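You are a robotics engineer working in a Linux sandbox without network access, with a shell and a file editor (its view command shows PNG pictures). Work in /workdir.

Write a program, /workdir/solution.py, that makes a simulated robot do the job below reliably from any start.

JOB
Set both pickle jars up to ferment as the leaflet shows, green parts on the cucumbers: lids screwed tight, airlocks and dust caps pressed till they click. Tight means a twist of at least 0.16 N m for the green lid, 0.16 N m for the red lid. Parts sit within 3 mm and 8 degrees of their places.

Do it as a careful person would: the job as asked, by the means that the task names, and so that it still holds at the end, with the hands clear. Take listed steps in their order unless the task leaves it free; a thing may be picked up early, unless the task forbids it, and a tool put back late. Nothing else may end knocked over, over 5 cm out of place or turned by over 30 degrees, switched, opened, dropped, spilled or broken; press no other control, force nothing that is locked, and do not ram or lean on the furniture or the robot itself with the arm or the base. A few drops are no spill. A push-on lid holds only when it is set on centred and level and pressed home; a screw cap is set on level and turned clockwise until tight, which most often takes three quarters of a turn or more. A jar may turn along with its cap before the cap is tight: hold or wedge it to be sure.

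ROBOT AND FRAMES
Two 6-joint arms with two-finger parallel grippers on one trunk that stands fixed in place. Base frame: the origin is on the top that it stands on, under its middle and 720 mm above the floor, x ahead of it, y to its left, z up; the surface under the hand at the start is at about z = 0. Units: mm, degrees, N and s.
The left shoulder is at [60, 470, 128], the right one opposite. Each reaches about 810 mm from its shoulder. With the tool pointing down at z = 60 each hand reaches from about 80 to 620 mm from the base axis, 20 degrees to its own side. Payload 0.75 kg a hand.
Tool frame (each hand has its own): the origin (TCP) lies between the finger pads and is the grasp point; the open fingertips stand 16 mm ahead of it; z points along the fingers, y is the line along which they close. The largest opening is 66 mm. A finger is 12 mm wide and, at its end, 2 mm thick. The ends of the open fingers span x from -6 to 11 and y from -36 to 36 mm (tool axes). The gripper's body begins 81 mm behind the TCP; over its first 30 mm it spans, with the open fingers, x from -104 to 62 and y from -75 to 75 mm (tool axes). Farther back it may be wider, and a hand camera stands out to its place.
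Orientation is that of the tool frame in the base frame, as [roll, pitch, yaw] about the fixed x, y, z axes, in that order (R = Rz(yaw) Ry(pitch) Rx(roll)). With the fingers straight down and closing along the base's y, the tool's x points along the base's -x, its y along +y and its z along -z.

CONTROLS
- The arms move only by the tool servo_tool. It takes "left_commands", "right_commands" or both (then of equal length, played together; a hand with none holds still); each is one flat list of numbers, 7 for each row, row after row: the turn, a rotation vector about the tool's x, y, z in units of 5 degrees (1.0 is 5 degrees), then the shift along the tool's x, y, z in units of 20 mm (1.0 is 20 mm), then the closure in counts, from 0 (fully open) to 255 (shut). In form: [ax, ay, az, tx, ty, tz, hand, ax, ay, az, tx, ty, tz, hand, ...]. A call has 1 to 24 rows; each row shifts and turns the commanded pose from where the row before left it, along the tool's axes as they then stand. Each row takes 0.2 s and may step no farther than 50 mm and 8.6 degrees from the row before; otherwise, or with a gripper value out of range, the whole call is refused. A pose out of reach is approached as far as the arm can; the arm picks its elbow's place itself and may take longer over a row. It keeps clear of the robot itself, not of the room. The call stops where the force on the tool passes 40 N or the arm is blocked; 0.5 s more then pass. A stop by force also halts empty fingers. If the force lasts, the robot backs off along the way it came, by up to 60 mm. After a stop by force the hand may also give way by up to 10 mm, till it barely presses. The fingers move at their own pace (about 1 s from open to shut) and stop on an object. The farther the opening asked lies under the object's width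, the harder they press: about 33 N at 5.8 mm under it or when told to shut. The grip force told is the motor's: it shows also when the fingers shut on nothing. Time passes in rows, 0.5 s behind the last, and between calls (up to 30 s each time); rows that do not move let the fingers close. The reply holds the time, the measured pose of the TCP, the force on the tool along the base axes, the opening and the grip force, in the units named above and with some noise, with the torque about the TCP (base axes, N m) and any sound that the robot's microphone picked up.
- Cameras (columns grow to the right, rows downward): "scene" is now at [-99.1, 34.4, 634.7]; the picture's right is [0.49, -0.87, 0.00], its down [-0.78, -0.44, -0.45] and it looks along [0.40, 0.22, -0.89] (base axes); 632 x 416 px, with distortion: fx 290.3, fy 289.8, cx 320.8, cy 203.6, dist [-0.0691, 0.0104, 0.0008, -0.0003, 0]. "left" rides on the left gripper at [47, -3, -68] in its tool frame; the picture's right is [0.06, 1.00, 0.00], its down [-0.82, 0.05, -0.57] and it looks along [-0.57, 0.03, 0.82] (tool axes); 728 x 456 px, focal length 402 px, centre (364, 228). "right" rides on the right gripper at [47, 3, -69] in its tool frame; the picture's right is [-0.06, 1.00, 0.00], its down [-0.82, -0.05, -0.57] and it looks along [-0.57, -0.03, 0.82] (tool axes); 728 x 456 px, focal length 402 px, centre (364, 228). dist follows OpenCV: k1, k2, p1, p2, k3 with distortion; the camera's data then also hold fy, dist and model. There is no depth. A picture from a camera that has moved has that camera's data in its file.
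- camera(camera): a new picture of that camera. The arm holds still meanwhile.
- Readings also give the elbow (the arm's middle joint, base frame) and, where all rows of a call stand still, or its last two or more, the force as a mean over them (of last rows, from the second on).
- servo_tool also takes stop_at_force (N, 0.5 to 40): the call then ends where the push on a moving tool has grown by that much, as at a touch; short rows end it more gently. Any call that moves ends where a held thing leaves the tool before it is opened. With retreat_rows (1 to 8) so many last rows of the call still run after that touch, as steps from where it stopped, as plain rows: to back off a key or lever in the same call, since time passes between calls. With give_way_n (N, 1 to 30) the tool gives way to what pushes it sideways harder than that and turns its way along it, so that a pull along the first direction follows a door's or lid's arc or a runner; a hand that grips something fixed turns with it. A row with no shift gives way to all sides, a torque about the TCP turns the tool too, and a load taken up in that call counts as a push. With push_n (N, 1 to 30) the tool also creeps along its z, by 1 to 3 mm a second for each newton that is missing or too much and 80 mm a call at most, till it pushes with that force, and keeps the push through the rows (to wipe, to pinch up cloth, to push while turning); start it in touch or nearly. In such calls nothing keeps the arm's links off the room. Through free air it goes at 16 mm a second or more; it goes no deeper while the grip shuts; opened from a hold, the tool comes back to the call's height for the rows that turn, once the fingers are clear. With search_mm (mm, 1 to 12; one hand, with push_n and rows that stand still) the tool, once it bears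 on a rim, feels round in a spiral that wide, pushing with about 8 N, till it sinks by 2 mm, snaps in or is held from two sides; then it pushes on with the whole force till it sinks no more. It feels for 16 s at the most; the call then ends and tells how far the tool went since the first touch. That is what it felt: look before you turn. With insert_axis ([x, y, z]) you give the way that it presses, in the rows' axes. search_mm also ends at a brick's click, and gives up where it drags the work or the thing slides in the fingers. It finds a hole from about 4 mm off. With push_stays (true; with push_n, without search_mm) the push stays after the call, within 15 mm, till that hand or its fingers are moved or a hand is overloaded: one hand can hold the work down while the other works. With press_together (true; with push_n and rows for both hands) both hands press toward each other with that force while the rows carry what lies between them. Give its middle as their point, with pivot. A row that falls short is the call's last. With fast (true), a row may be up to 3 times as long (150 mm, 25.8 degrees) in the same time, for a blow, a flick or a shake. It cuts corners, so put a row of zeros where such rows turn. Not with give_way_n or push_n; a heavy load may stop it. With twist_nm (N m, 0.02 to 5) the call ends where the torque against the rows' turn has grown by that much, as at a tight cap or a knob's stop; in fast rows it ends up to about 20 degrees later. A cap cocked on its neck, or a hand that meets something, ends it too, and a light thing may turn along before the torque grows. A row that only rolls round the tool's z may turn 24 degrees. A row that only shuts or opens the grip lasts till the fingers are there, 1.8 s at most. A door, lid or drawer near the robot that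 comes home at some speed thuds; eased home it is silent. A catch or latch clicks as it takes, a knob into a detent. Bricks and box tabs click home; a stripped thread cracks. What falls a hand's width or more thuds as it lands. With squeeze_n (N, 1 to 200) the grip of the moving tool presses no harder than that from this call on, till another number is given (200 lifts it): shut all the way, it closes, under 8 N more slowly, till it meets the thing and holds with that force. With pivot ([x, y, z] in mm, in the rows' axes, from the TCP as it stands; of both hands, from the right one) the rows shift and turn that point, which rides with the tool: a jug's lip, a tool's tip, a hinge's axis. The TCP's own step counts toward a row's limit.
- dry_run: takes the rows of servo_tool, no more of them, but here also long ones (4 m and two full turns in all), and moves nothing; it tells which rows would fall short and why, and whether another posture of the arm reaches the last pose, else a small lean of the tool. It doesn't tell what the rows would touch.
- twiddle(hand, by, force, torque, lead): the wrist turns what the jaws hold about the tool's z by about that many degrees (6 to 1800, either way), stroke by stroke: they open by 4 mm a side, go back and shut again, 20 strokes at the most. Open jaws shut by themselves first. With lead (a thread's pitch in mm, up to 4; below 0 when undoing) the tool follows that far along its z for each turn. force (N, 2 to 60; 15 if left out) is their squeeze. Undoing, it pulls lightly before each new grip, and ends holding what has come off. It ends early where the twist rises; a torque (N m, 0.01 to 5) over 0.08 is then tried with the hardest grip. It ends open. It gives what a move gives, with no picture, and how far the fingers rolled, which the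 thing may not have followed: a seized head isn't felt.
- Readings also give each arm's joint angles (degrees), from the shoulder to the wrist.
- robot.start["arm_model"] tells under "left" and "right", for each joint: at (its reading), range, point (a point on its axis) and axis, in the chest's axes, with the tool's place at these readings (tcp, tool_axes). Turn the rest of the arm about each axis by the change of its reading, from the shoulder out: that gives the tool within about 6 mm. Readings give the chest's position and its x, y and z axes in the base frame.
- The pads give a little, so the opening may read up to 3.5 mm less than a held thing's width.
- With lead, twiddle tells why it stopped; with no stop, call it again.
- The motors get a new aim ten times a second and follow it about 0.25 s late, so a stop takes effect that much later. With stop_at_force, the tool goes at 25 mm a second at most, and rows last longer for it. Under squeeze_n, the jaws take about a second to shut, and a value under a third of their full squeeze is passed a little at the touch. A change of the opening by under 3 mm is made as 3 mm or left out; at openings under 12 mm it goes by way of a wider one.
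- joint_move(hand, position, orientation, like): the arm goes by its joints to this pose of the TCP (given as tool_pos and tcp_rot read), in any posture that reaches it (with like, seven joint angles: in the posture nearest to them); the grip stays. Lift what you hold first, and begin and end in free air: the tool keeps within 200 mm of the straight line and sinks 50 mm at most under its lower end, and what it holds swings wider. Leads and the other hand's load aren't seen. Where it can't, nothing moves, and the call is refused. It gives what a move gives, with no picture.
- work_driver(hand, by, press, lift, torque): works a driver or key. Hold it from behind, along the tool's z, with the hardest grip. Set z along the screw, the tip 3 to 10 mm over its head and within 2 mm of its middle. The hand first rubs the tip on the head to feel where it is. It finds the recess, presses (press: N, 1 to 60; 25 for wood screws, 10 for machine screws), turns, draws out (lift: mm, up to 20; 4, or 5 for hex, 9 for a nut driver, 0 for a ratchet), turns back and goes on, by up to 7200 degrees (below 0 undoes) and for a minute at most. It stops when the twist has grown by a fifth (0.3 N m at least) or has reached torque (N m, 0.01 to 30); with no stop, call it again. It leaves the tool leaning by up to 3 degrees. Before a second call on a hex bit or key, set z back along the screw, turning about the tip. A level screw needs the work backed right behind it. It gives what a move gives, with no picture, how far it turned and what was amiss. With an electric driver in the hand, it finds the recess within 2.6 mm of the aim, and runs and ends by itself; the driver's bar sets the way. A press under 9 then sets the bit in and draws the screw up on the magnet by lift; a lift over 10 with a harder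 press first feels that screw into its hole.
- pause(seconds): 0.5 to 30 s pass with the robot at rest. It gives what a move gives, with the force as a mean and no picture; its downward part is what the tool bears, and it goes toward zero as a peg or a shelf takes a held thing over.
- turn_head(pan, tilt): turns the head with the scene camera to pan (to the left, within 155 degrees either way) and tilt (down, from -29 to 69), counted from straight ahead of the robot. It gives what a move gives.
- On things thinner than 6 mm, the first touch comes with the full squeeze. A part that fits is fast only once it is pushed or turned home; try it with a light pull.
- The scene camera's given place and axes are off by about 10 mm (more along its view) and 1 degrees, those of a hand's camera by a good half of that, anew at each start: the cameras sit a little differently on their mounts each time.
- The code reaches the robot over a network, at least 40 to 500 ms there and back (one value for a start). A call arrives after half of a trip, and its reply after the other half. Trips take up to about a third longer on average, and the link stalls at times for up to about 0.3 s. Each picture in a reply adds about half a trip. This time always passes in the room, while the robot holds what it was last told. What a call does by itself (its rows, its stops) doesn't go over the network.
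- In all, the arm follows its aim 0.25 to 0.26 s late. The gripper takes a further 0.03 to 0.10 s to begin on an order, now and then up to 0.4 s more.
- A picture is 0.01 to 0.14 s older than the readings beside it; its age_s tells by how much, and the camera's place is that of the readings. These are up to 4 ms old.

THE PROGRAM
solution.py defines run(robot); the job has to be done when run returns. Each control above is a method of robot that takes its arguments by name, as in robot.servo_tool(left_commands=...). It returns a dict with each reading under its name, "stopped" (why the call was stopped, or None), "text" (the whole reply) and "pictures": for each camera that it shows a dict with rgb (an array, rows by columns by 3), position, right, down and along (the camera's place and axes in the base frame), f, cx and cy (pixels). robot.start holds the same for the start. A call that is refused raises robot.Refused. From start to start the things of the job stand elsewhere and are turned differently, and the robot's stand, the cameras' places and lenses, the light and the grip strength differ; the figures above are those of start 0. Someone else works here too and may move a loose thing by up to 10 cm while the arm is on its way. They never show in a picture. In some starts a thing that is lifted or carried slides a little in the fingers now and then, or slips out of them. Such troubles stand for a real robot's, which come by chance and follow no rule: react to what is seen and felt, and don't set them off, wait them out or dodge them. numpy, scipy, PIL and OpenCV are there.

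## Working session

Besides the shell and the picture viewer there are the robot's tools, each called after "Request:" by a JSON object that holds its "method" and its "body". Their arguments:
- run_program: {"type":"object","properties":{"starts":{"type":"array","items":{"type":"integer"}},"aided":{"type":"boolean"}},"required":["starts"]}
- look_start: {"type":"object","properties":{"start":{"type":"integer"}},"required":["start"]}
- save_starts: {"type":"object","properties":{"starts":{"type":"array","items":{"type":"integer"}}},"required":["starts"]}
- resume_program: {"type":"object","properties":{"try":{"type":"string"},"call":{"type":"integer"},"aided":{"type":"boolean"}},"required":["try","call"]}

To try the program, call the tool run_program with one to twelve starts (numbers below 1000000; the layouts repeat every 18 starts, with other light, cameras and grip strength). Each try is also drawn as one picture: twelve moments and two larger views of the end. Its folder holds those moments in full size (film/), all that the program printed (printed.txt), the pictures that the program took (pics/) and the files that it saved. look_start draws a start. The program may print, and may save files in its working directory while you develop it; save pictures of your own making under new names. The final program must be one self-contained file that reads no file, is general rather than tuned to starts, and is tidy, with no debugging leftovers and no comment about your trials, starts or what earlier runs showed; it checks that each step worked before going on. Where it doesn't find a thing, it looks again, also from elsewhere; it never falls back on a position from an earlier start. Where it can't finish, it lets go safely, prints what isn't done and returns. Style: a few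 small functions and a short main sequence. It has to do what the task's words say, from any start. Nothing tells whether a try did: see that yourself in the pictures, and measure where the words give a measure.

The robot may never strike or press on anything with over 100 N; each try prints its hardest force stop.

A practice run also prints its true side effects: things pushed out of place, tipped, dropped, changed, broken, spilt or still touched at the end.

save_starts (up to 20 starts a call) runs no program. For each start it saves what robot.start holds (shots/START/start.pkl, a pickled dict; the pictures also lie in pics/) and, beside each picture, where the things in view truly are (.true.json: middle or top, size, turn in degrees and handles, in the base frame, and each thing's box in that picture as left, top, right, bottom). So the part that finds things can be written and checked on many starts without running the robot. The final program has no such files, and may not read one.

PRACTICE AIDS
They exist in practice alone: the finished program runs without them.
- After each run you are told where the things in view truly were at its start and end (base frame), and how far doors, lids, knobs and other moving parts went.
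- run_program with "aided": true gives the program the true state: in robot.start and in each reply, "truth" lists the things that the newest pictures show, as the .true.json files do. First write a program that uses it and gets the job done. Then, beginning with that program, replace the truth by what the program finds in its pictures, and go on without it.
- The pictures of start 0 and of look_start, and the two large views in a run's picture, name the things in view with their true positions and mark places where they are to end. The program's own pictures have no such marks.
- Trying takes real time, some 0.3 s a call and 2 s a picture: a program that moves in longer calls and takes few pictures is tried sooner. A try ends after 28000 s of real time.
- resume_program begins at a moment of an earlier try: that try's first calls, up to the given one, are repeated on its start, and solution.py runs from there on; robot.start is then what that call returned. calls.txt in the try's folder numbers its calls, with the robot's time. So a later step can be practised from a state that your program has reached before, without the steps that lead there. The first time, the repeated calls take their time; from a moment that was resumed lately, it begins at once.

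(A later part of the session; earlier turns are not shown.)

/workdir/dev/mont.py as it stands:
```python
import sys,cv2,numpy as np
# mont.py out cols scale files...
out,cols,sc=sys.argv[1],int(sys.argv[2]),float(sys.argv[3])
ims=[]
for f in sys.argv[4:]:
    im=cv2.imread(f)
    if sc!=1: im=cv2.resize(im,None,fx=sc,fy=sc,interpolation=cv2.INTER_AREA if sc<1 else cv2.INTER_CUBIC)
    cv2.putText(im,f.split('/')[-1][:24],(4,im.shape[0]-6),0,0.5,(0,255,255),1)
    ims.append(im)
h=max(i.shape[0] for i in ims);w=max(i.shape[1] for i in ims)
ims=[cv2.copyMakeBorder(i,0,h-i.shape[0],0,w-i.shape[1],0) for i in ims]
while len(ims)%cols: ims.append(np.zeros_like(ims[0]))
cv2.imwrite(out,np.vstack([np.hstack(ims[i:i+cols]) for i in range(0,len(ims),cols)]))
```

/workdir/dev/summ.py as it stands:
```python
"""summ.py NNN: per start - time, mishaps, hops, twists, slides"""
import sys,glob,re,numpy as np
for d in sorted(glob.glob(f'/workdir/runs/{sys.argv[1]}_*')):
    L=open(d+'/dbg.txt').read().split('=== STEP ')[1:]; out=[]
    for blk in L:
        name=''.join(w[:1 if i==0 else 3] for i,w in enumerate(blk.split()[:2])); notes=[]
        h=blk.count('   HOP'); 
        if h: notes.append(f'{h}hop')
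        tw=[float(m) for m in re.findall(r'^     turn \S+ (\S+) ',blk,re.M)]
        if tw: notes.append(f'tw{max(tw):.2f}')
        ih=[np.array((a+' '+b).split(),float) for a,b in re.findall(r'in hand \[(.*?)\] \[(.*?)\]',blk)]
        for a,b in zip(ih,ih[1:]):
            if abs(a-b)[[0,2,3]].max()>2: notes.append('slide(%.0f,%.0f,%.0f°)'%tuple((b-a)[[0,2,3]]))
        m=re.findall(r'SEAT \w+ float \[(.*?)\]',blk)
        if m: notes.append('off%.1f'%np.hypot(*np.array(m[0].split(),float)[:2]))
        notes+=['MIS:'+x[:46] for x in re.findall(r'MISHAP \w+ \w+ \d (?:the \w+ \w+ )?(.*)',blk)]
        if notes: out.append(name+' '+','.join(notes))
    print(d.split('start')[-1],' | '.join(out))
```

```bash
cd /workdir
python dev/summ.py 025; for s in 132 134 136; do echo == $s; awk '/=== STEP green float/,0' runs/025_start$s/dbg.txt | grep -v "measure\|^     h \|settle" | cut -c1-420 | head -70; done
```

```text
105 gjar MIS:is not where it should be 72.5 66.0 | glid 2hop,tw0.29 | rlid tw0.34 | gflo off0.1 | rflo slide(-0,-2,9°),slide(-0,1,-3°),off0.8 | rcap slide(0,-1,-4°)
120 glid 1hop,tw0.33 | rlid tw0.28 | gflo off0.5 | rflo off1.0
130 glid tw0.44 | rlid tw0.44 | gflo off1.7 | rflo off1.7 | gcap slide(-0,0,3°)
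131 rjar MIS:is not where it should be 129.1 64.7 | gwei slide(0,9,-1°) | glid 4hop,tw0.48 | rlid 1hop,tw0.28,slide(1,0,-4°) | gflo off1.0 | rflo off0.9 | gcap slide(-0,0,2°) | rcap 1hop,slide(1,-0,-6°)
132 glid 1hop,tw0.48 | rlid tw0.33 | gflo off1.4 | rflo MIS:stopped in row 22 (left hand): the held thing ,MIS:does not sit on its place 880.2 65.8,MIS:does not sit on its place 941.4 65.8,MIS:does not sit on its place 1003.3 65.8,MIS:does not sit on its place 1064.8 65.8 | gcap 1hop,slide(-0,0,2°),slide(1,-1,-8°)
133 glid tw0.29 | rlid tw0.39 | gflo off1.6 | rflo off1.0
134 glid tw0.42 | rlid tw0.30 | gflo MIS:stopped in row 6 (left hand): the held thing l,MIS:stopped in row 7 (left hand): the held thing l,MIS:a pose is out of reach 825.0 65.8,MIS:stopped in row 5 (left hand): the held thing l,MIS:a pose is out of reach 918.0 65.8 | rflo off0.5 | rcap 1hop,slide(-0,0,2°)
135 glid 1hop,tw0.29 | rlid 1hop,tw0.32,slide(0,0,-3°) | gflo off0.1 | rflo off1.6 | rcap 1hop,slide(2,-1,-12°)
136 glid 1hop,tw0.30 | rlid tw0.46 | gflo off1.1 | rflo off0.6,MIS:is not in the fingers 959.3 0.0
137 rjar MIS:is not where it should be 126.7 64.8 | glid tw0.31 | rlid tw0.28 | gflo off1.4 | rflo off3.4
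138 glid 1hop,tw0.52,slide(0,2,0°) | rlid 1hop,tw0.31,slide(0,0,-2°) | gflo off0.6 | rflo off0.9
139 gjar MIS:is not where it should be 67.6 66.0 | glid tw0.37 | rlid tw0.30 | gflo off0.3 | rflo off1.3 | gcap 1hop,slide(0,-1,-3°),slide(1,-0,-6°)
== 132
=== STEP green float time 734.0
   AT green airlock [326.7  246.81 128.16] 0.93
PICK green float tool [-0.  0. 15.] room 12.0
   AT green float [210.85 507.46  11.96] 0.99
  gripped 20.2 33.1 [ 1.  -0.5  0.5 -0.1 -0.1 -0.2]
   in hand [ 2.96  0.99 44.41] [  0.2  -1.6 -57.3] 20.2
   in hand [ 2.95  0.99 44.41] [  0.2  -1.6 -57.3] 20.2
   around [('stand', 0.45), ('airlock', 0.89)]
   in hand [ 2.89  0.97 44.41] [  0.2  -1.6 -57.3] 20.2
   around [('stand', 0.55), ('airlock', 0.88)]
   AT green float [325.97 245.56 165.04] 1.0
  SEAT green float [-0.5 -1.3 -1.1  0.  -0.   0. ]
    TRUTH [('jar', [331.0, 239.0, 75.0], -94.0, 0), ('weight', [330.0, 240.0, 114.0], -43.0, 0), ('float', [330.0, 238.0, 182.0], -139.0, 0), ('lid', [331.0, 239.0, 126.0], 127.0, 0), ('airlock', [331.0, 239.0, 166.0], -129.0, 0)]
=== STEP red float time 795.5
   AT red airlock [327.18 136.77 127.65] 0.91
PICK red float tool [-11. -14. -74.] room 39.0
   AT red float [ 222.38 -126.76   12.17] 0.91
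  gripped 20.0 33.1 [-2.1 -2.2  4.1 -0.5  0.  -0.3]
   in hand [13.91 -0.55 46.97] [-17.2  -0.1 -54.7] 20.0
      HEARD thud
right_elbow: [98.9, -470.1, 431.1]
left joints allow a turn about the tool's z of: [170.0, -170.0]
chest position: [-0.1, 0.1, 128.2]
chest axes: [[1.0, 0.0, 0.0], [0.0, 1.0, 0.0], [0.0, 0.0, 1.0]]
head pan, tilt: [27.6, 64.1]
heard: thud
    SCENE [('cucumber jar', [331, 239, 75], 0), ('airlock float', [330, 238, 182], 0), ('onion jar', [329, 129, 75], 0), ('airlock float', [300, -19, 23], 90), ('green lid', [331, 239, 126], 0), ('green airlock', [331, 239, 166], 0), ('green dust cap', [220, 433, 18], 0), ('red lid', [330, 129, 126], 0), ('red airlock', [330, 129, 166], 0), ('red dust cap', [220, -63, 18], 0), ('jar stand', [330, 184, 27], 0), ('pick
FOUND green cap [211.5 438.2  12.2] -0.0 0.76 0.99
FOUND red cap [220.6 -57.   11.9] -0.0 0.75 0.97
FOUND red float [304.   -5.1  11.9] 0.0 0.34 0.51
FOUND green cap [211.6 438.8  12.3] -0.0 0.8 1.0
FOUND red cap [220.6 -57.   12. ] -0.0 0.79 0.98
FOUND red float [302.5  -2.5  11.9] 0.0 0.25 0.52
   AT red float [321.29 142.22 164.4 ] 0.42
   AT red float [320.52 140.99 165.73] 0.44
MISHAP red float 1 the red float does not sit on its place 880.2 65.8
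    SCENE [('cucumber jar', [331, 239, 75], 0), ('airlock float', [330, 238, 182], 0), ('onion jar', [329, 129, 75], 0), ('airlock float', [300, -19, 23], 90), ('green lid', [331, 239, 126], 0), ('green airlock', [331, 239, 166], 0), ('green dust cap', [220, 433, 18], 0), ('red lid', [330, 129, 126], 0), ('red airlock', [330, 129, 166], 0), ('red dust cap', [220, -63, 18], 0), ('jar stand', [330, 184, 27], 0), ('pick
FOUND green cap [211.3 438.3  12.2] -0.0 0.77 1.0
FOUND red cap [220.5 -56.9  11.9] 0.0 0.75 0.98
FOUND red float [304.1  -4.2  11.9] 0.0 0.33 0.43
FOUND green cap [211.3 438.4  12.3] -0.0 0.81 0.98
FOUND red cap [220.8 -57.1  11.9] 0.0 0.78 0.99
FOUND red float [304.1  -3.9  11.9] -0.0 0.25 0.45
   AT red float [321.5  141.94 164.16] 0.42
   AT red float [321.08 140.87 164.38] 0.54
MISHAP red float 2 the red float does not sit on its place 941.4 65.8
    SCENE [('cucumber jar', [331, 239, 75], 0), ('airlock float', [330, 238, 182], 0), ('onion jar', [329, 129, 75], 0), ('airlock float', [300, -19, 23], 90), ('green lid', [331, 239, 126], 0), ('green airlock', [331, 239, 166], 0), ('green dust cap', [220, 433, 18], 0), ('red lid', [330, 129, 126], 0), ('red airlock', [330, 129, 166], 0), ('red dust cap', [220, -63, 18], 0), ('jar stand', [330, 184, 27], 0), ('pick
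FOUND green cap [211.6 438.3  12.3] -0.0 0.76 0.97
FOUND red cap [220.6 -56.9  11.9] -0.0 0.75 0.98
FOUND red float [303.6  -3.4  11.9] 0.0 0.34 0.5
FOUND green cap [211.7 438.5  12.4] -0.0 0.81 0.98
FOUND red cap [220.7 -56.9  12. ] -0.0 0.78 0.98
FOUND red float [303.4  -3.3  11.9] -0.0 0.23 0.45
   AT red float [321.24 142.27 164.73] 0.43
   AT red float [320.45 141.24 166.21] 0.5
MISHAP red float 3 the red float does not sit on its place 1003.3 65.8
    SCENE [('cucumber jar', [331, 239, 75], 0), ('airlock float', [330, 238, 182], 0), ('onion jar', [329, 129, 75], 0), ('airlock float', [300, -19, 23], 90), ('green lid', [331, 239, 126], 0), ('green airlock', [331, 239, 166], 0), ('green dust cap', [220, 433, 18], 0), ('red lid', [330, 129, 126], 0), ('red airlock', [330, 129, 166], 0), ('red dust cap', [220, -63, 18], 0), ('jar stand', [330, 184, 27], 0), ('pick
FOUND green cap [211.3 438.1  12.1] -0.0 0.76 0.99
FOUND red cap [220.7 -56.7  11.8] 0.0 0.75 0.97
FOUND red float [304.4  -4.7  11.9] 0.0 0.35 0.52
FOUND green cap [211.2 438.2  12.4] -0.0 0.81 0.99
FOUND red cap [220.7 -56.8  12. ] -0.0 0.79 0.99
FOUND red float [304.7  -4.6  11.9] -0.0 0.25 0.55
   AT red float [322.98 131.33 168.15] 0.52
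   AT red float [320.36 141.3  166.03] 0.56
MISHAP red float 4 the red float does not sit on its place 1064.8 65.8
    SCENE [('cucumber jar', [331, 239, 75], 0), ('airlock float', [330, 238, 182], 0), ('onion jar', [329, 129, 75], 0), ('airlock float', [300, -19, 23], 90), ('green lid', [331, 239, 126], 0), ('green airlock', [331, 239, 166], 0), ('green dust cap', [220, 433, 18], 0), ('red lid', [330, 129, 126], 0), ('red airlock', [330, 129, 166], 0), ('red dust cap', [220, -63, 18], 0), ('jar stand', [330, 184, 27], 0), ('pick
=== STEP green cap time 1070.2
   AT green airlock [326.35 246.82 128.3 ] 0.92
PICK green cap tool [  0.   0. -15.] room 12.0
== 134
=== STEP green float time 714.6
   AT green airlock [332.87 241.61 127.13] 0.93
PICK green float tool [ 0.  0. 15.] room 18.0
   AT green float [222.28 504.5   11.63] 1.0
  gripped 20.4 30.9 [ 0.7 -0.1 -0.1  0.1 -0.1 -0.3]
   in hand [ 2.53 -0.57 43.13] [  0.1   0.9 -57.3] 20.4
right_joint angles: [-0.1, -3.8, 0.0, 99.3, 0.1, 85.4, -0.3]
right_elbow: [100.2, -470.1, 431.1]
left joints allow a turn about the tool's z of: [180.0, -170.0]
chest position: [0.0, 0.3, 128.0]
chest axes: [[1.0, 0.0, 0.0], [0.0, 1.0, 0.0], [0.0, 0.0, 1.0]]
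head pan, tilt: [17.0, 50.7]
    SCENE [('cucumber jar', [328, 241, 75], 0), ('airlock float', [221, 502, 29], 0), ('onion jar', [328, 131, 75], 0), ('airlock float', [220, -133, 29], 0), ('green lid', [328, 241, 126], 0), ('green airlock', [328, 241, 166], 0), ('green dust cap', [220, 433, 18], 0), ('red lid', [328, 131, 126], 0), ('red airlock', [328, 131, 166], 0), ('red dust cap', [220, -63, 18], 0), ('pickling leaflet', [576, 518, 133], 0),
FOUND green cap [222.  435.   11.9] -0.0 0.78 0.98
FOUND red cap [222.5 -63.   11.9] -0.0 0.75 0.97
FOUND green float [223.9 504.1  11.8] -0.0 0.77 1.0
FOUND red float [ 222.6 -133.9   11.9] -0.0 0.7 0.99
   AT green airlock [332.86 241.51 126.89] 0.92
PICK green float tool [  0.   0. -15.] room 10.0
   AT green float [223.94 503.29  11.54] 1.0
  gripped 20.5 30.9 [ 0.3 -0.5  0.3  0.1 -0.1  0.2]
   in hand [ 2.69  0.7  44.02] [ -0.3  -1.  -57.3] 20.5
right_joint angles: [-0.1, -3.8, 0.0, 99.3, 0.1, 85.4, -0.3]
right_elbow: [100.2, -470.1, 431.1]
left joints allow a turn about the tool's z of: [150.0, -200.0]
chest position: [0.0, 0.3, 128.0]
chest axes: [[1.0, 0.0, 0.0], [0.0, 1.0, 0.0], [0.0, 0.0, 1.0]]
head pan, tilt: [17.0, 50.7]
    SCENE [('cucumber jar', [328, 241, 75], 0), ('airlock float', [177, 505, 17], 180), ('onion jar', [328, 131, 75], 0), ('airlock float', [220, -133, 29], 0), ('green lid', [328, 241, 126], 0), ('green airlock', [328, 241, 166], 0), ('green dust cap', [220, 433, 18], 0), ('red lid', [328, 131, 126], 0), ('red airlock', [328, 131, 166], 0), ('red dust cap', [220, -63, 18], 0), ('pickling leaflet', [576, 518, 133], 0
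FOUND green cap [222.1 434.5  11.9] -0.0 0.78 0.98
FOUND red cap [222.1 -63.2  11.7] 0.0 0.75 0.98
FOUND green float [ 222.  -134.    11.9] -0.0 0.68 0.99
FOUND red float [179.7 507.1  -0.1] 0.0 0.34 1.0
   AT green airlock [332.65 241.2  127.36] 0.91
      STOP None 9.9]
right_ft_force: [1.3, 0.0, 0.3]
right_ft_torque: [0.02, 0.0, -0.02]
right_width: 66.0
right_grip_force: 0.1
right_joint angles: [-0.1, -3.8, 0.0, 99.3, 0.1, 85.4, -0.3]
right_elbow: [100.2, -470.1, 431.1]
left joints allow a turn about the tool's z of: [180.0, -160.0]
chest position: [0.0, 0.3, 128.0]
chest axes: [[1.0, 0.0, 0.0], [0.0, 1.0, 0.0], [0.0, 0.0, 1.0]]
head pan, tilt: [17.0, 50.7]
MISHAP green float 2 a pose is out of reach 825.0 65.8
    SCENE [('cucumber jar', [328, 241, 75], 0), ('airlock float', [177, 505, 17], 180), ('onion jar', [328, 131, 75], 0), ('airlock float', [220, -133, 29], 0), ('green lid', [328, 241, 126], 0), ('green airlock', [328, 241, 166], 0), ('green dust cap', [220, 433, 18], 0), ('red lid', [328, 131, 126], 0), ('red airlock', [328, 131, 166], 0), ('red dust cap', [220, -63, 18], 0), ('pickling board', [300, 185, 11], 0), 
FOUND green cap [221.9 434.5  11.9] -0.0 0.77 0.99
FOUND red cap [222.3 -63.4  11.9] -0.0 0.76 0.98
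FOUND green float [ 222.9 -133.5   11.8] -0.0 0.68 0.99
FOUND red float [179.5 506.4  -0.1] 0.0 0.34 0.88
   AT green airlock [332.63 241.47 127.08] 0.93
PICK green float tool [-0. 25.  0.] room 12.0
   AT green float [180.96 505.66  -0.24] 1.0
  gripped 20.4 31.2 [-0.4  0.2  0.2  0.2  0.1  0.3]
right_joint angles: [-0.1, -3.8, 0.0, 99.3, 0.1, 85.4, -0.3]
right_elbow: [100.2, -470.1, 431.1]
left joints allow a turn about the tool's z of: [170.0, -180.0]
chest position: [0.0, 0.3, 128.0]
chest axes: [[1.0, 0.0, 0.0], [0.0, 1.0, 0.0], [0.0, 0.0, 1.0]]
head pan, tilt: [17.0, 50.7]
    SCENE [('cucumber jar', [328, 241, 75], 0), ('airlock float', [179, 506, 17], 180), ('onion jar', [328, 131, 75], 0), ('airlock float', [220, -133, 29], 0), ('green lid', [328, 241, 126], 0), ('green airlock', [328, 241, 166], 0), ('green dust cap', [220, 433, 18], 0), ('red lid', [328, 131, 126], 0), ('red airlock', [328, 131, 166], 0), ('red dust cap', [220, -63, 18], 0), ('pickling board', [300, 185, 11], 0), 
FOUND green cap [221.7 435.   11.8] 0.0 0.78 0.94
FOUND red cap [222.5 -63.1  12. ] -0.0 0.76 0.94
FOUND green float [ 222.9 -133.8   11.9] 0.0 0.64 0.98
FOUND red float [181.3 508.4  -0.1] 0.0 0.31 1.0
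   AT green airlock [332.6  241.04 127.02] 0.93
      STOP None ]
right_ft_force: [0.1, 0.1, 0.3]
right_ft_torque: [-0.03, -0.03, -0.01]
== 136
=== STEP green float time 872.0
   AT green airlock [329.3  244.63 127.7 ] 0.94
PICK green float tool [ 0.  0. 15.] room 18.0
   AT green float [217.99 505.31  12.09] 1.0
  gripped 20.2 33.3 [-0.  -0.2 -1.1 -0.2  0.5 -0.4]
   in hand [ 2.3   0.25 43.66] [  0.5  -0.  -57.3] 20.2
   in hand [ 2.36  0.27 43.66] [  0.5  -0.  -57.3] 20.2
   around [('stand', 0.36), ('airlock', 0.93)]
   in hand [ 2.3   0.28 43.66] [  0.5  -0.  -57.3] 20.2
   around [('stand', 0.34), ('airlock', 0.84)]
   AT green float [328.23 244.46 165.01] 0.99
  SEAT green float [-1.1  0.1 -0.7 -0.   0.   0. ]
    TRUTH [('jar', [330.0, 242.0, 75.0], -94.0, 0), ('weight', [330.0, 242.0, 114.0], 57.0, 0), ('float', [329.0, 242.0, 182.0], -139.0, 0), ('lid', [330.0, 242.0, 126.0], 104.0, 0), ('airlock', [330.0, 242.0, 166.0], -130.0, 0)]
=== STEP red float time 938.2
   AT red airlock [328.56 134.19 127.54] 0.9
PICK red float tool [-11. -14. -74.] room 39.0
   AT red float [ 221.71 -129.78   12.02] 0.93
  gripped 0.0 25.8 [-1.9 -2.4  7.5 -0.5 -0.2 -0.1]
MISHAP red float 0 the red float is not in the fingers 959.3 0.0
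    SCENE [('cucumber jar', [330, 242, 75], 0), ('airlock float', [329, 242, 182], 0), ('airlock float', [219, -134, 29], 0), ('green lid', [330, 242, 126], 0), ('green airlock', [330, 242, 166], 0), ('green dust cap', [220, 433, 18], 0), ('red lid', [328, 132, 126], 0), ('red airlock', [328, 132, 166], 0), ('red dust cap', [220, -63, 18], 0), ('pickling board', [300, 185, 11], 0), ('jar stand', [329, 187, 27], 0)]
FOUND green cap [217.4 435.6  12.1] 0.0 0.79 0.98
FOUND red cap [221.  -59.7  12.1] -0.0 0.75 0.97
FOUND red float [ 221.5 -131.6   12.2] -0.0 0.71 0.99
   AT red airlock [328.62 134.11 127.73] 0.92
PICK red float tool [-11. -14. -74.] room 39.0
   AT red float [ 221.24 -131.35   12.07] 0.94
  gripped 20.4 32.8 [ 0.6  1.  -1.3  0.2 -0.   0.3]
   in hand [ 9.47 -0.03 42.71] [-16.6   0.1 -54.9] 20.4
   in hand [ 9.63 -0.08 41.94] [-16.6   0.2 -54.8] 20.4
   around [('stand', 0.08), ('airlock', 0.93)]
   in hand [ 9.62 -0.07 41.95] [-16.6   0.2 -54.8] 20.4
   around [('stand', 0.08), ('airlock', 0.97)]
   AT red float [328.64 134.98 165.03] 1.0
  SEAT red float [ 0.4  0.4 -0.7  0.  -0.   0. ]
    TRUTH [('jar', [328.0, 132.0, 75.0], -94.0, 0), ('float', [328.0, 132.0, 182.0], -64.0, 0), ('lid', [328.0, 132.0, 126.0], -162.0, 0), ('airlock', [328.0, 132.0, 166.0], -79.0, 0)]
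=== STEP green cap time 1066.0
   AT green airlock [329.24 244.19 128.01] 0.9
PICK green cap tool [  0.   0. -15.] room 18.0
   AT green cap [218.2  435.13  12.21] 0.95
  gripped 39.4 33.0 [ 0.2  0.3 -0.9 -0.  -0.   0. ]
   in hand [ 2.71 -0.01 16.95] [  0.   -0.1 -57.3] 39.4
   in hand [ 2.73 -0.03 16.9 ] [  0.1   0.1 -57.3] 39.4
   around [('stand', 0.43), ('airlock', 0.74)]
     levelled [ 0.8 -0.4  0.6 -0.3 -0.3  0. ] 0.47
   AT green cap [329.16 244.15 199.1 ] 0.86
  SEAT green cap [-0.  -0.4  0.1 -0.  -0.  -0. ]
    TRUTH [('jar', [330.0, 242.0, 75.0], -94.0, 0), ('float', [328.0, 242.0, 182.0], -139.0, 0), ('lid', [330.0, 242.0, 126.0], 104.0, 0), ('airlock', [330.0, 242.0, 166.0], -130.0, 0), ('cap', [330.0, 241.0, 204.0], -111.0, 0)]
   AT green cap [328.9  244.59 199.64] 0.96
     press 6 [ 0.1  0.1 -0.2] 9.86
     press 8 [ 0.   0.2 -0.3] 12.58
     press 10 [-0.2  0.4 -0.3] 14.08
     press 12 [-0.3  0.5 -0.4] 15.98
      HEARD snap
     press 14 [-0.4  0.5 -1.2] 16.02
   AT green cap [328.68 244.72 197.91] 0.91
  SEAT green cap [-0.5  0.1 -0.1 -0.  -0.  -0. ]
    TRUTH [('jar', [330.0, 242.0, 75.0], -94.0, 0), ('float', [328.0, 242.0, 182.0], -139.0, 0), ('lid', [330.0, 242.0, 126.0], 104.0, 0), ('airlock', [330.0, 242.0, 166.0], -130.0, 0), ('cap', [330.0, 242.0, 203.0], -112.0, 0)]
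=== STEP red cap time 1153.4
   AT red airlock [328.31 134.43 127.85] 0.9
PICK red cap tool [  0.  -0. -75.] room 68.0
   AT red cap [221.37 -59.93  12.62] 0.94
  gripped 39.4 33.0 [ 0.2  0.2  0.7 -0.1 -0.1 -0.1]
   in hand [ 2.05  0.05 19.05] [ -0.1   0.3 -57.3] 39.4
   in hand [ 1.99  0.04 19.07] [  0.    0.2 -57.3] 39.4
   around [('stand', 0.5), ('airlock', 0.75)]
     levelled [ 0.6  0.1  1.  -0.1 -0.2  0.1] -2.42
   AT red cap [328.42 134.22 199.04] 0.92
  SEAT red cap [-0.1 -0.   0.2  0.   0.   0. ]
    TRUTH [('jar', [328.0, 131.0, 75.0], -94.0, 0), ('float', [328.0, 132.0, 182.0], -64.0, 0), ('lid', [328.0, 131.0, 126.0], -162.0, 0), ('airlock', [328.0, 131.0, 166.0], -79.0, 0), ('cap', [328.0, 131.0, 204.0], -70.0, 0)]
   AT red cap [328.23 134.34 199.1 ] 0.95
```

```bash
cd /workdir; for s in 132 136 137 135 139; do echo == $s; awk '/=== STEP red float/,0' runs/025_start$s/dbg.txt | grep -v "^     h " | cut -c1-220 | head -14; done; echo; awk '/=== STEP green float/,0' runs/025_start134/dbg.txt | grep -v "^right_\|^chest\|^head\|^left joints"| cut -c1-200 | head -50
```

```text
== 132
=== STEP red float time 795.5
   measure red airlock [ 0.03 -0.16 -0.    0.    0.   -0.06] [0.91]
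   AT red airlock [327.18 136.77 127.65] 0.91
PICK red float tool [-11. -14. -74.] room 39.0
   measure red float [ 0.4   0.09  0.07 -0.    0.    0.02] [0.91]
   AT red float [ 222.38 -126.76   12.17] 0.91
   settle 2 [ 0.25  0.03 -2.83  0.13  0.11  0.13]
   settle 5 [-0.58 -0.1  -1.65  0.04  0.08  0.02]
  gripped 20.0 33.1 [-2.1 -2.2  4.1 -0.5  0.  -0.3]
   measure red float [-3.03 -1.19 -0.01 -0.    0.   -0.01] [0.73]
   measure red float [-2.38  6.9   3.48 17.48  4.82 -0.02] [0.33]
   in hand [13.91 -0.55 46.97] [-17.2  -0.1 -54.7] 20.0
      HEARD thud
      STOP stopped in row 22 (left hand): the held thing left the tool; the commanded pose is now the measured one ht_joint angles: [0.1, -4.0, 0.0, 99.4, -0.1, 85.2, -0.1]
== 136
=== STEP red float time 938.2
   measure red airlock [ 0.07 -0.2   0.03  0.    0.   -0.06] [0.9]
   AT red airlock [328.56 134.19 127.54] 0.9
PICK red float tool [-11. -14. -74.] room 39.0
   measure red float [-1.08  1.13 -0.19 -0.    0.   -0.02] [0.93]
   AT red float [ 221.71 -129.78   12.02] 0.93
   settle 3 [-0.9   0.32 -1.21 -0.1  -0.12  0.12]
   settle 3 [-0.76 -0.13 -1.22  0.08  0.02  0.05]
  gripped 0.0 25.8 [-1.9 -2.4  7.5 -0.5 -0.2 -0.1]
MISHAP red float 0 the red float is not in the fingers 959.3 0.0
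    SCENE [('cucumber jar', [330, 242, 75], 0), ('airlock float', [329, 242, 182], 0), ('airlock float', [219, -134, 29], 0), ('green lid', [330, 242, 126], 0), ('green airlock', [330, 242, 166], 0), ('green dust cap', [
   measure stand [-1.52  2.85  0.12 -0.    0.   -0.85] [0.77]
   measure green cap [ 0.62 -0.31  0.01 -0.   -0.    0.02] [0.98]
FOUND green cap [217.4 435.6  12.1] 0.0 0.79 0.98
== 137
=== STEP red float time 951.4
   measure red airlock [ 0.09  0.02  0.06  0.    0.   -0.01] [0.88]
   AT red airlock [323.15 132.36 127.84] 0.88
PICK red float tool [-11. -14. -74.] room 39.0
   measure red float [ 0.04 -0.24  0.07 -0.   -0.   -0.02] [0.9]
   AT red float [ 215.55 -130.74   12.21] 0.9
   settle 1 [-0.04 -1.03  2.61 -0.46 -0.08 -0.03]
   settle 3 [-0.12 -0.18 -0.56 -0.04 -0.07 -0.28]
  gripped 20.4 33.5 [ 0.1 -0.   0.8 -0.  -0.  -0.1]
   measure red float [ 1.04 -0.63 -0.02  0.   -0.    0.01] [0.7]
   measure red float [ 1.05 -0.39  0.38  0.18 -0.92 -0.02] [0.97]
   in hand [10.9   0.77 44.01] [-16.7  -0.9 -54.8] 20.4
   measure red float [ 0.01 -0.05 -0.    0.   -0.    0.02] [0.92]
   measure red float [-0.13  0.23  0.49  0.26 -0.3  -0.  ] [0.98]
== 135
=== STEP red float time 816.9
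   measure red airlock [-0.06 -0.26 -0.13  0.    0.   -0.01] [0.91]
   AT red airlock [335.84 136.59 127.48] 0.91
PICK red float tool [-11. -14. -74.] room 39.0
   measure red float [ 0.85 -0.24  0.51  0.   -0.    0.05] [1.]
   AT red float [ 229.73 -129.06   12.6 ] 1.0
   settle 1 [ 0.45  0.63 -2.59  0.12  0.19  0.19]
   settle 0 [ 0.11 -0.28  0.74  0.31 -0.07  0.01]
  gripped 20.4 32.8 [ 0.1  1.9 -1.2  0.   0.4  0.2]
   measure red float [-0.38  0.02 -0.    0.    0.   -0.  ] [0.62]
   measure red float [-0.65  0.79  1.4  -0.12  1.38  0.  ] [0.96]
   in hand [ 9.7  -0.89 41.31] [-16.9   1.  -54.7] 20.4
   measure red float [0.04 0.03 0.   0.   0.   0.02] [0.75]
   measure red float [-0.16  0.22  0.49 -0.32  0.35  0.  ] [0.98]
== 139
=== STEP red float time 843.9
   measure red airlock [-0.22 -0.08  0.03  0.   -0.    0.06] [0.88]
   AT red airlock [332.41 132.98 127.34] 0.88
PICK red float tool [-11. -14. -74.] room 39.0
   measure red float [-0.27 -0.22  0.28  0.   -0.    0.  ] [0.95]
   AT red float [ 224.66 -132.06   12.25] 0.95
   settle 1 [ 0.08 -1.01  0.91 -0.1  -0.14  0.03]
   settle 8 [ 0.6  -0.39 -1.91 -0.   -0.12 -0.05]
  gripped 20.4 30.5 [-0.3  0.7  1.6 -0.   0.1  0.3]
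   measure red float [ 0.   -0.1  -0.    0.   -0.   -0.01] [0.86]
   measure red float [-0.13  0.46  1.49 -2.8  -0.61 -0.01] [0.9]
   in hand [10.97  0.15 45.3 ] [-16.7  -0.1 -54.8] 20.4
   measure red float [ 0.07 -0.02  0.   -0.   -0.    0.02] [0.88]
   measure red float [-0.22  0.36  0.81 -0.05 -0.27 -0.01] [1.]

=== STEP green float time 714.6
   measure green airlock [-0.    0.37 -0.02  0.    0.    0.07] [0.93]
   AT green airlock [332.87 241.61 127.13] 0.93
PICK green float tool [ 0.  0. 15.] room 18.0
   measure green float [-0.58 -0.34 -0.02  0.    0.   -0.01] [1.]
   AT green float [222.28 504.5   11.63] 1.0
   settle 1 [-0.04  0.68  0.16  0.34 -0.32 -0.16]
   settle 1 [ 0.08  0.57  0.8  -0.25 -0.09  0.05]
  gripped 20.4 30.9 [ 0.7 -0.1 -0.1  0.1 -0.1 -0.3]
   measure green float [ 1.36 -0.27 -0.   -0.   -0.   -0.03] [0.64]
   measure green float [ 1.   -0.54  1.57 -0.77 -0.43  0.01] [1.]
   in hand [ 2.53 -0.57 43.13] [  0.1   0.9 -57.3] 20.4
      STOP stopped in row 6 (left hand): the held thing left the tool; the commanded pose is now the measured one orce: 0.0
stopped in row 6 (left hand): the held thing left the tool; the commanded pose is now the measured one
MISHAP green float 0 stopped in row 6 (left hand): the held thing left the tool; the commanded pose is now the measured one 731.8 0.0
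    SCENE [('cucumber jar', [328, 241, 75], 0), ('airlock float', [221, 502, 29], 0), ('onion jar', [328, 131, 75], 0), ('airlock float', [220, -133, 29], 0), ('green lid', [328, 241, 126], 0), ('gree
   measure stand [-2.98  1.66 -0.1  -0.   -0.   -0.32] [0.8]
   measure green cap [-0.66  1.58  0.07 -0.    0.   -0.  ] [0.98]
FOUND green cap [222.  435.   11.9] -0.0 0.78 0.98
   measure red cap [-0.14 -0.47  0.11  0.   -0.   -0.01] [0.97]
FOUND red cap [222.5 -63.   11.9] -0.0 0.75 0.97
   measure green float [-0.82 -1.33 -0.02  0.    0.   -0.01] [1.]
FOUND green float [223.9 504.1  11.8] -0.0 0.77 1.0
   measure red float [-0.07  0.66  0.09 -0.    0.   -0.  ] [0.99]
FOUND red float [ 222.6 -133.9   11.9] -0.0 0.7 0.99
   measure green airlock [ 2.66 -1.77 -0.14  0.    0.    0.03] [0.92]
   AT green airlock [332.86 241.51 126.89] 0.92
PICK green float tool [  0.   0. -15.] room 10.0
   measure green float [ 0.09 -0.81 -0.28  0.   -0.   -0.07] [1.]
   AT green float [223.94 503.29  11.54] 1.0
   settle 1 [ 0.46  0.35 -0.53 -0.04 -0.2   0.01]
   settle 5 [-0.42 -0.05 -0.29 -0.07  0.12 -0.08]
  gripped 20.5 30.9 [ 0.3 -0.5  0.3  0.1 -0.1  0.2]
   measure green float [ 1.09 -0.11 -0.    0.    0.    0.01] [0.65]
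   measure green float [ 0.58  0.25  1.06  1.13 -0.11 -0.04] [1.]
   in hand [ 2.69  0.7  44.02] [ -0.3  -1.  -57.3] 20.5
      STOP stopped in row 7 (left hand): the held thing left the tool; the commanded pose is now the measured one orce: 0.1
stopped in row 7 (left hand): the held thing left the tool; the commanded pose is now the measured one
MISHAP green float 1 stopped in row 7 (left hand): the held thing left the tool; the commanded pose is now the measured one 784.1 0.0
    SCENE [('cucumber jar', [328, 241, 75], 0), ('airlock float', [177, 505, 17], 180), ('onion jar', [328, 131, 75], 0), ('airlock float', [220, -133, 29], 0), ('green lid', [328, 241, 126], 0), ('gr
   measure stand [-2.15 -0.09 -0.14 -0.   -0.   -0.12] [0.77]
   measure green cap [-0.56 -0.9   0.06  0.    0.   -0.01] [0.98]
FOUND green cap [222.1 434.5  11.9] -0.0 0.78 0.98
   measure red cap [-0.55 -0.66 -0.14  0.   -0.    0.04] [0.98]
FOUND red cap [222.1 -63.2  11.7] 0.0 0.75 0.98
   measure green float [-0.71  0.53  0.08 -0.    0.   -0.  ] [0.99]
FOUND green float [ 222.  -134.    11.9] -0.0 0.68 0.99
   measure red float [-0.99  1.64  0.06 -0.    0.    0.01] [1.]
FOUND red float [179.7 507.1  -0.1] 0.0 0.34 1.0
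   measure green airlock [ 1.82 -0.22  0.61  0.    0.   -0.04] [0.91]
```

```bash
cd /workdir; ls runs/025_start134 | head -150 | tr '\n' ' '; grep -n "left the tool" runs/025_start134/calls.txt | cut -c1-300; tail -5 runs/025_start134/calls.txt | cut -c1-300
```

```text
calls.txt dbg.txt film film.png lag.txt ov001_stand_see.jpg ov002_green_jar_see.jpg ov003_green_jar_held.jpg ov004_green_jar_held.jpg ov005_stand_past.jpg ov006_green_jar_see.jpg ov007_stand_see.jpg ov008_red_jar_see.jpg ov009_red_jar_held.jpg ov010_red_jar_held.jpg ov011_stand_past.jpg ov012_red_jar_see.jpg ov013_green_jar_see.jpg ov014_green_weight_see.jpg ov015_green_weight_held.jpg ov016_green_weight_held.jpg ov017_green_jar_past.jpg ov018_green_weight_see.jpg ov019_red_jar_see.jpg ov020_red_weight_see.jpg ov021_red_weight_held.jpg ov022_red_weight_held.jpg ov023_red_jar_past.jpg ov024_red_weight_see.jpg ov025_green_jar_see.jpg ov026_green_lid_see.jpg ov027_green_lid_held.jpg ov028_green_lid_held.jpg ov029_green_jar_past.jpg ov030_green_lid_see.jpg ov031_green_lid_see.jpg ov032_green_lid_see.jpg ov033_green_lid_see.jpg ov034_red_jar_see.jpg ov035_red_lid_see.jpg ov036_red_lid_held.jpg ov037_red_lid_held.jpg ov038_red_jar_past.jpg ov039_red_lid_see.jpg ov040_red_lid_see.jpg ov041_red_lid_see.jpg ov042_red_lid_see.jpg ov043_green_lid_see.jpg ov044_green_airlock_see.jpg ov045_green_airlock_held.jpg ov046_green_airlock_held.jpg ov047_green_lid_past.jpg ov048_green_airlock_see.jpg ov049_green_airlock_see.jpg ov050_red_lid_see.jpg ov051_red_airlock_see.jpg ov052_red_airlock_held.jpg ov053_red_airlock_held.jpg ov054_red_lid_past.jpg ov055_red_airlock_see.jpg ov056_red_airlock_see.jpg ov057_green_airlock_see.jpg ov058_green_float_see.jpg ov059_green_float_held.jpg ov060_scene.jpg ov061_green_airlock_see.jpg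 ov062_green_float_see.jpg ov063_green_float_held.jpg ov064_scene.jpg ov065_green_airlock_see.jpg ov066_scene.jpg ov067_green_airlock_see.jpg ov068_green_float_see.jpg ov069_scene.jpg ov070_green_airlock_see.jpg ov071_scene.jpg ov072_red_airlock_see.jpg ov073_red_float_see.jpg ov074_red_float_held.jpg ov075_red_float_held.jpg ov076_red_airlock_past.jpg ov077_red_float_held.jpg ov078_red_airlock_past.jpg ov079_red_float_see.jpg ov080_red_airlock_see.jpg ov081_red_cap_see.jpg ov082_red_cap_held.jpg ov083_red_cap_held.jpg ov084_red_airlock_past.jpg ov085_red_cap_held.jpg ov086_red_airlock_past.jpg ov087_red_cap_see.jpg ov088_red_cap_see.jpg ov089_red_cap_see.jpg pics printed.txt solution.py state_green_airlock.pkl state_green_cap.pkl state_green_float.pkl state_green_jar.pkl state_green_lid.pkl state_green_weight.pkl state_red_airlock.pkl state_red_cap.pkl state_red_float.pkl state_red_jar.pkl state_red_lid.pkl state_red_weight.pkl 878 1086.5 s servo_tool
879 1087.3 s servo_tool
880 1087.4 s camera
881 1089.2 s servo_tool
882 1090.0 s servo_tool
```

```bash
cd /workdir; cd runs/025_start134; python ../../dev/mont.py /tmp/m.png 2 1 ov058_green_float_see.jpg ov059_green_float_held.jpg ov063_green_float_held.jpg ov064_scene.jpg; cd ..; python - <<'E'
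import numpy as np
np.set_printoptions(suppress=True,linewidth=220,precision=2)
for s,t0,t1 in ((132,800,822),(136,942,960),(134,720,733)):
    L=np.loadtxt(f'025_start{s}/lag.txt')
    print(s)
    for r in L[(L[:,-1]>t0)&(L[:,-1]<t1)]:
        b,w,a,q,sg=r[:30].reshape(5,6)
        print(r[-1],'want',w,'w-b',w-b,'aim-q',a-q-sg,'q-w',q-w,r[-4:-1])
E
```

```text
132
802.4 want [74.78 46.42 42.31  3.29 71.86 -2.27] w-b [ 0.18 -1.61 11.7   0.14 -9.56  0.23] aim-q [ 0.37 -0.78 -0.04  0.    0.02  0.44] q-w [-0.2   0.45  0.54  0.15 -0.31 -0.21] [-0.8  0.   0. ]
804.1 want [74.74 46.95 48.8   3.3  64.83 -2.3 ] w-b [ 0.15  0.25  5.68 -0.14 -6.64  0.27] aim-q [ 0.27  0.56  0.43 -0.1  -0.34  0.48] q-w [-0.01 -0.22 -0.12 -0.03  0.19 -0.14] [0.4 0.  0. ]
804.8 want [74.74 46.95 48.8   3.3  64.83 -2.3 ] w-b [ 0.01  0.22  0.12  0.03 -0.19  0.14] aim-q [ 0.23  0.74  0.44 -0.05 -0.4   0.43] q-w [ 0.04 -0.26 -0.03 -0.05  0.14 -0.09] [1.3 0.  0. ]
805.8 want [74.74 47.33 50.16  3.3  63.09 -2.3 ] w-b [-0.04  0.64  1.39  0.05 -1.88  0.08] aim-q [ 0.13  1.01  0.07  0.23 -0.17  0.25] q-w [ 0.1  -0.48  0.34 -0.09 -0.12  0.07] [1.9 0.  0. ]
806.5 want [74.74 47.33 50.16  3.3  63.09 -2.3 ] w-b [-0.1   0.48 -0.34  0.09  0.12 -0.07] aim-q [-0.17  1.01 -0.35  0.06 -0.24 -0.14] q-w [ 0.05 -0.48  0.04  0.13  0.39 -0.05] [0.1 0.  0. ]
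807.5 want [74.74 47.33 50.16  3.3  63.09 -2.3 ] w-b [-0.05  0.48 -0.04 -0.13 -0.39  0.05] aim-q [-0.15  0.71  0.3   0.15 -0.77 -0.17] q-w [-0.03 -0.18 -0.65 -0.29  0.56  0.36] [-0.3  0.   0. ]
808.3 want [74.74 47.33 50.16  3.3  63.09 -2.3 ] w-b [ 0.03  0.18  0.65  0.29 -0.56 -0.36] aim-q [-0.1   0.67  0.3   0.19  0.07 -0.38] q-w [-0.05 -0.14  0.04 -0.03 -0.36  0.18] [0. 0. 0.]
809.0 want [74.74 47.33 50.16  3.3  63.09 -2.3 ] w-b [ 0.05  0.14 -0.04  0.03  0.36 -0.18] aim-q [-0.07  0.72  0.08  0.24  0.03 -0.26] q-w [-0.02 -0.19  0.22 -0.06  0.12 -0.04] [0.2 0.  0. ]
809.8 want [74.74 47.33 50.16  3.3  63.09 -2.3 ] w-b [ 0.02  0.19 -0.22  0.06 -0.12  0.04] aim-q [-0.04  0.63 -0.2   0.25 -0.31 -0.2 ] q-w [-0.04 -0.1  -0.11 -0.05  0.16 -0.06] [-0.7  0.   0. ]
812.9 want [74.74 46.5  45.95  3.29 68.12 -2.29] w-b [-0.19 -0.67 -3.81 -0.17  4.93  0.14] aim-q [-0.01 -0.88 -0.51 -0.37  0.32  0.37] q-w [-0.2   0.54  0.19  0.24 -0.17 -0.19] [ -2.2 255.    0. ]
820.2 want [62.76 28.28 44.24  3.87 88.74 -3.87] w-b [ 0.    0.05 -0.19  0.    0.13  0.  ] aim-q [ 0.01  0.37 -0.43 -0.03  0.23  0.09] q-w [ 0.   -0.03  0.11  0.   -0.08  0.  ] [ -2.7 255.    0. ]
136
947.1 want [74.81 48.05 39.31  1.44 75.3  -2.26] w-b [-0.07 -0.69  8.13  0.1  -6.85 -0.12] aim-q [-0.2  -1.41  1.46  0.32 -1.03 -0.37] q-w [ 0.07  1.08 -1.   -0.18  0.74  0.18] [0.5 0.  0. ]
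949.1 want [74.89 47.89 47.15  1.42 67.62 -2.21] w-b [-0.01 -0.97  8.18  0.08 -8.03 -0.04] aim-q [-0.09 -0.81  0.14 -0.08 -0.08  0.06] q-w [-0.12  0.28  0.36  0.27 -0.21 -0.34] [-0.1  0.   0. ]
950.1 want [74.89 47.89 47.15  1.42 67.62 -2.21] w-b [ 0.12 -0.28 -0.36 -0.27  0.21  0.34] aim-q [ 0.24 -0.76 -0.71 -0.29  0.26  0.46] q-w [-0.11  0.23  0.4   0.16 -0.11 -0.28] [-1.5  0.   0. ]
951.0 want [74.89 47.89 47.15  1.42 67.62 -2.21] w-b [ 0.11 -0.23 -0.4  -0.16  0.11  0.28] aim-q [ 0.32 -0.81  0.28 -0.39 -0.41  0.61] q-w [-0.12  0.28 -0.78  0.17  0.63 -0.27] [-2.5  0.   0. ]
952.6 want [74.89 48.24 48.56  1.43 65.86 -2.21] w-b [ 0.12  0.07  2.19 -0.17 -2.39  0.27] aim-q [ 0.31  0.55 -0.22 -0.29  0.33  0.38] q-w [-0.07 -0.21  0.55  0.02 -0.62 -0.04] [2. 0. 0.]
953.6 want [74.89 48.24 48.56  1.43 65.86 -2.21] w-b [ 0.07  0.21 -0.55 -0.02  0.62  0.04] aim-q [ 0.3   0.65 -0.82 -0.31  0.76  0.41] q-w [-0.07 -0.18  0.5   0.02 -0.51 -0.03] [-1.3  0.   0. ]
954.6 want [74.89 48.24 48.56  1.43 65.86 -2.21] w-b [ 0.07  0.18 -0.5  -0.02  0.51  0.03] aim-q [ 0.3   0.72 -0.88 -0.32  0.56  0.44] q-w [-0.08 -0.19  0.38  0.01 -0.27 -0.03] [-0.9  0.   0. ]
955.5 want [74.89 48.24 48.56  1.43 65.86 -2.21] w-b [ 0.08  0.19 -0.38 -0.01  0.27  0.03] aim-q [ 0.31  0.64 -0.49 -0.37  0.25  0.58] q-w [-0.08 -0.11 -0.01  0.04  0.04 -0.14] [-1.3  0.   0. ]
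959.3 want [74.89 47.5  44.2   1.42 70.96 -2.21] w-b [-0.27 -0.52 -3.43  0.14  4.44 -0.19] aim-q [-0.05 -0.78 -0.11  0.02 -0.04 -0.05] q-w [-0.08  0.44 -0.2   0.11  0.19 -0.14] [  0.1 255.    0. ]
134
722.9 want [-12.01 -32.88 143.68   0.14  69.73   5.33] w-b [ -0.69   3.2   22.78   0.1  -25.79  -0.42] aim-q [-0.38  0.19  0.6   0.31 -0.38 -0.27] q-w [ 0.12  0.15 -0.16 -0.17  0.23 -0.05] [2.1 0.  0. ]
724.3 want [-11.94 -28.51 149.26   0.14  59.77   5.39] w-b [  0.15   4.18   5.62   0.2  -10.05   0.36] aim-q [ 0.24 -0.01  0.62 -0.06 -0.44  0.3 ] q-w [-0.11  0.35 -0.19  0.31  0.23 -0.12] [2.5 0.  0. ]
725.3 want [-11.94 -26.88 150.62   0.14  56.78   5.39] w-b [ 0.11  1.28  1.54 -0.31 -3.21  0.11] aim-q [-0.11  0.03  0.43 -0.12 -0.32 -0.4 ] q-w [ 0.31  0.31  0.07 -0.02  0.03  0.67] [1.8 0.  0. ]
726.1 want [-11.94 -26.88 150.62   0.14  56.78   5.39] w-b [-0.31 -0.31 -0.07  0.02 -0.03 -0.67] aim-q [-0.65 -0.45 -0.42  0.19 -0.14 -0.95] q-w [ 0.52  0.11  0.11 -0.31 -0.18  0.64] [-2.9  0.   0. ]
729.1 want [-11.94 -30.98 146.68   0.14  64.83   5.39] w-b [-0.17 -4.19 -3.9   0.09  8.18  0.03] aim-q [ 0.11 -0.56 -0.43 -0.13  0.21  0.2 ] q-w [-0.33  0.15  0.1   0.26 -0.06 -0.48] [ -2.9 255.    0. ]
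732.6 want [-11.83 -35.55 135.33   0.22  81.35   5.69] w-b [ 0.   -0.02 -0.09  0.    0.1   0.  ] aim-q [ 0.05 -0.02 -0.29  0.    0.07  0.05] q-w [-0.01 -0.05 -0.03 -0.    0.08 -0.01] [ -1.9 255.    0. ]
```

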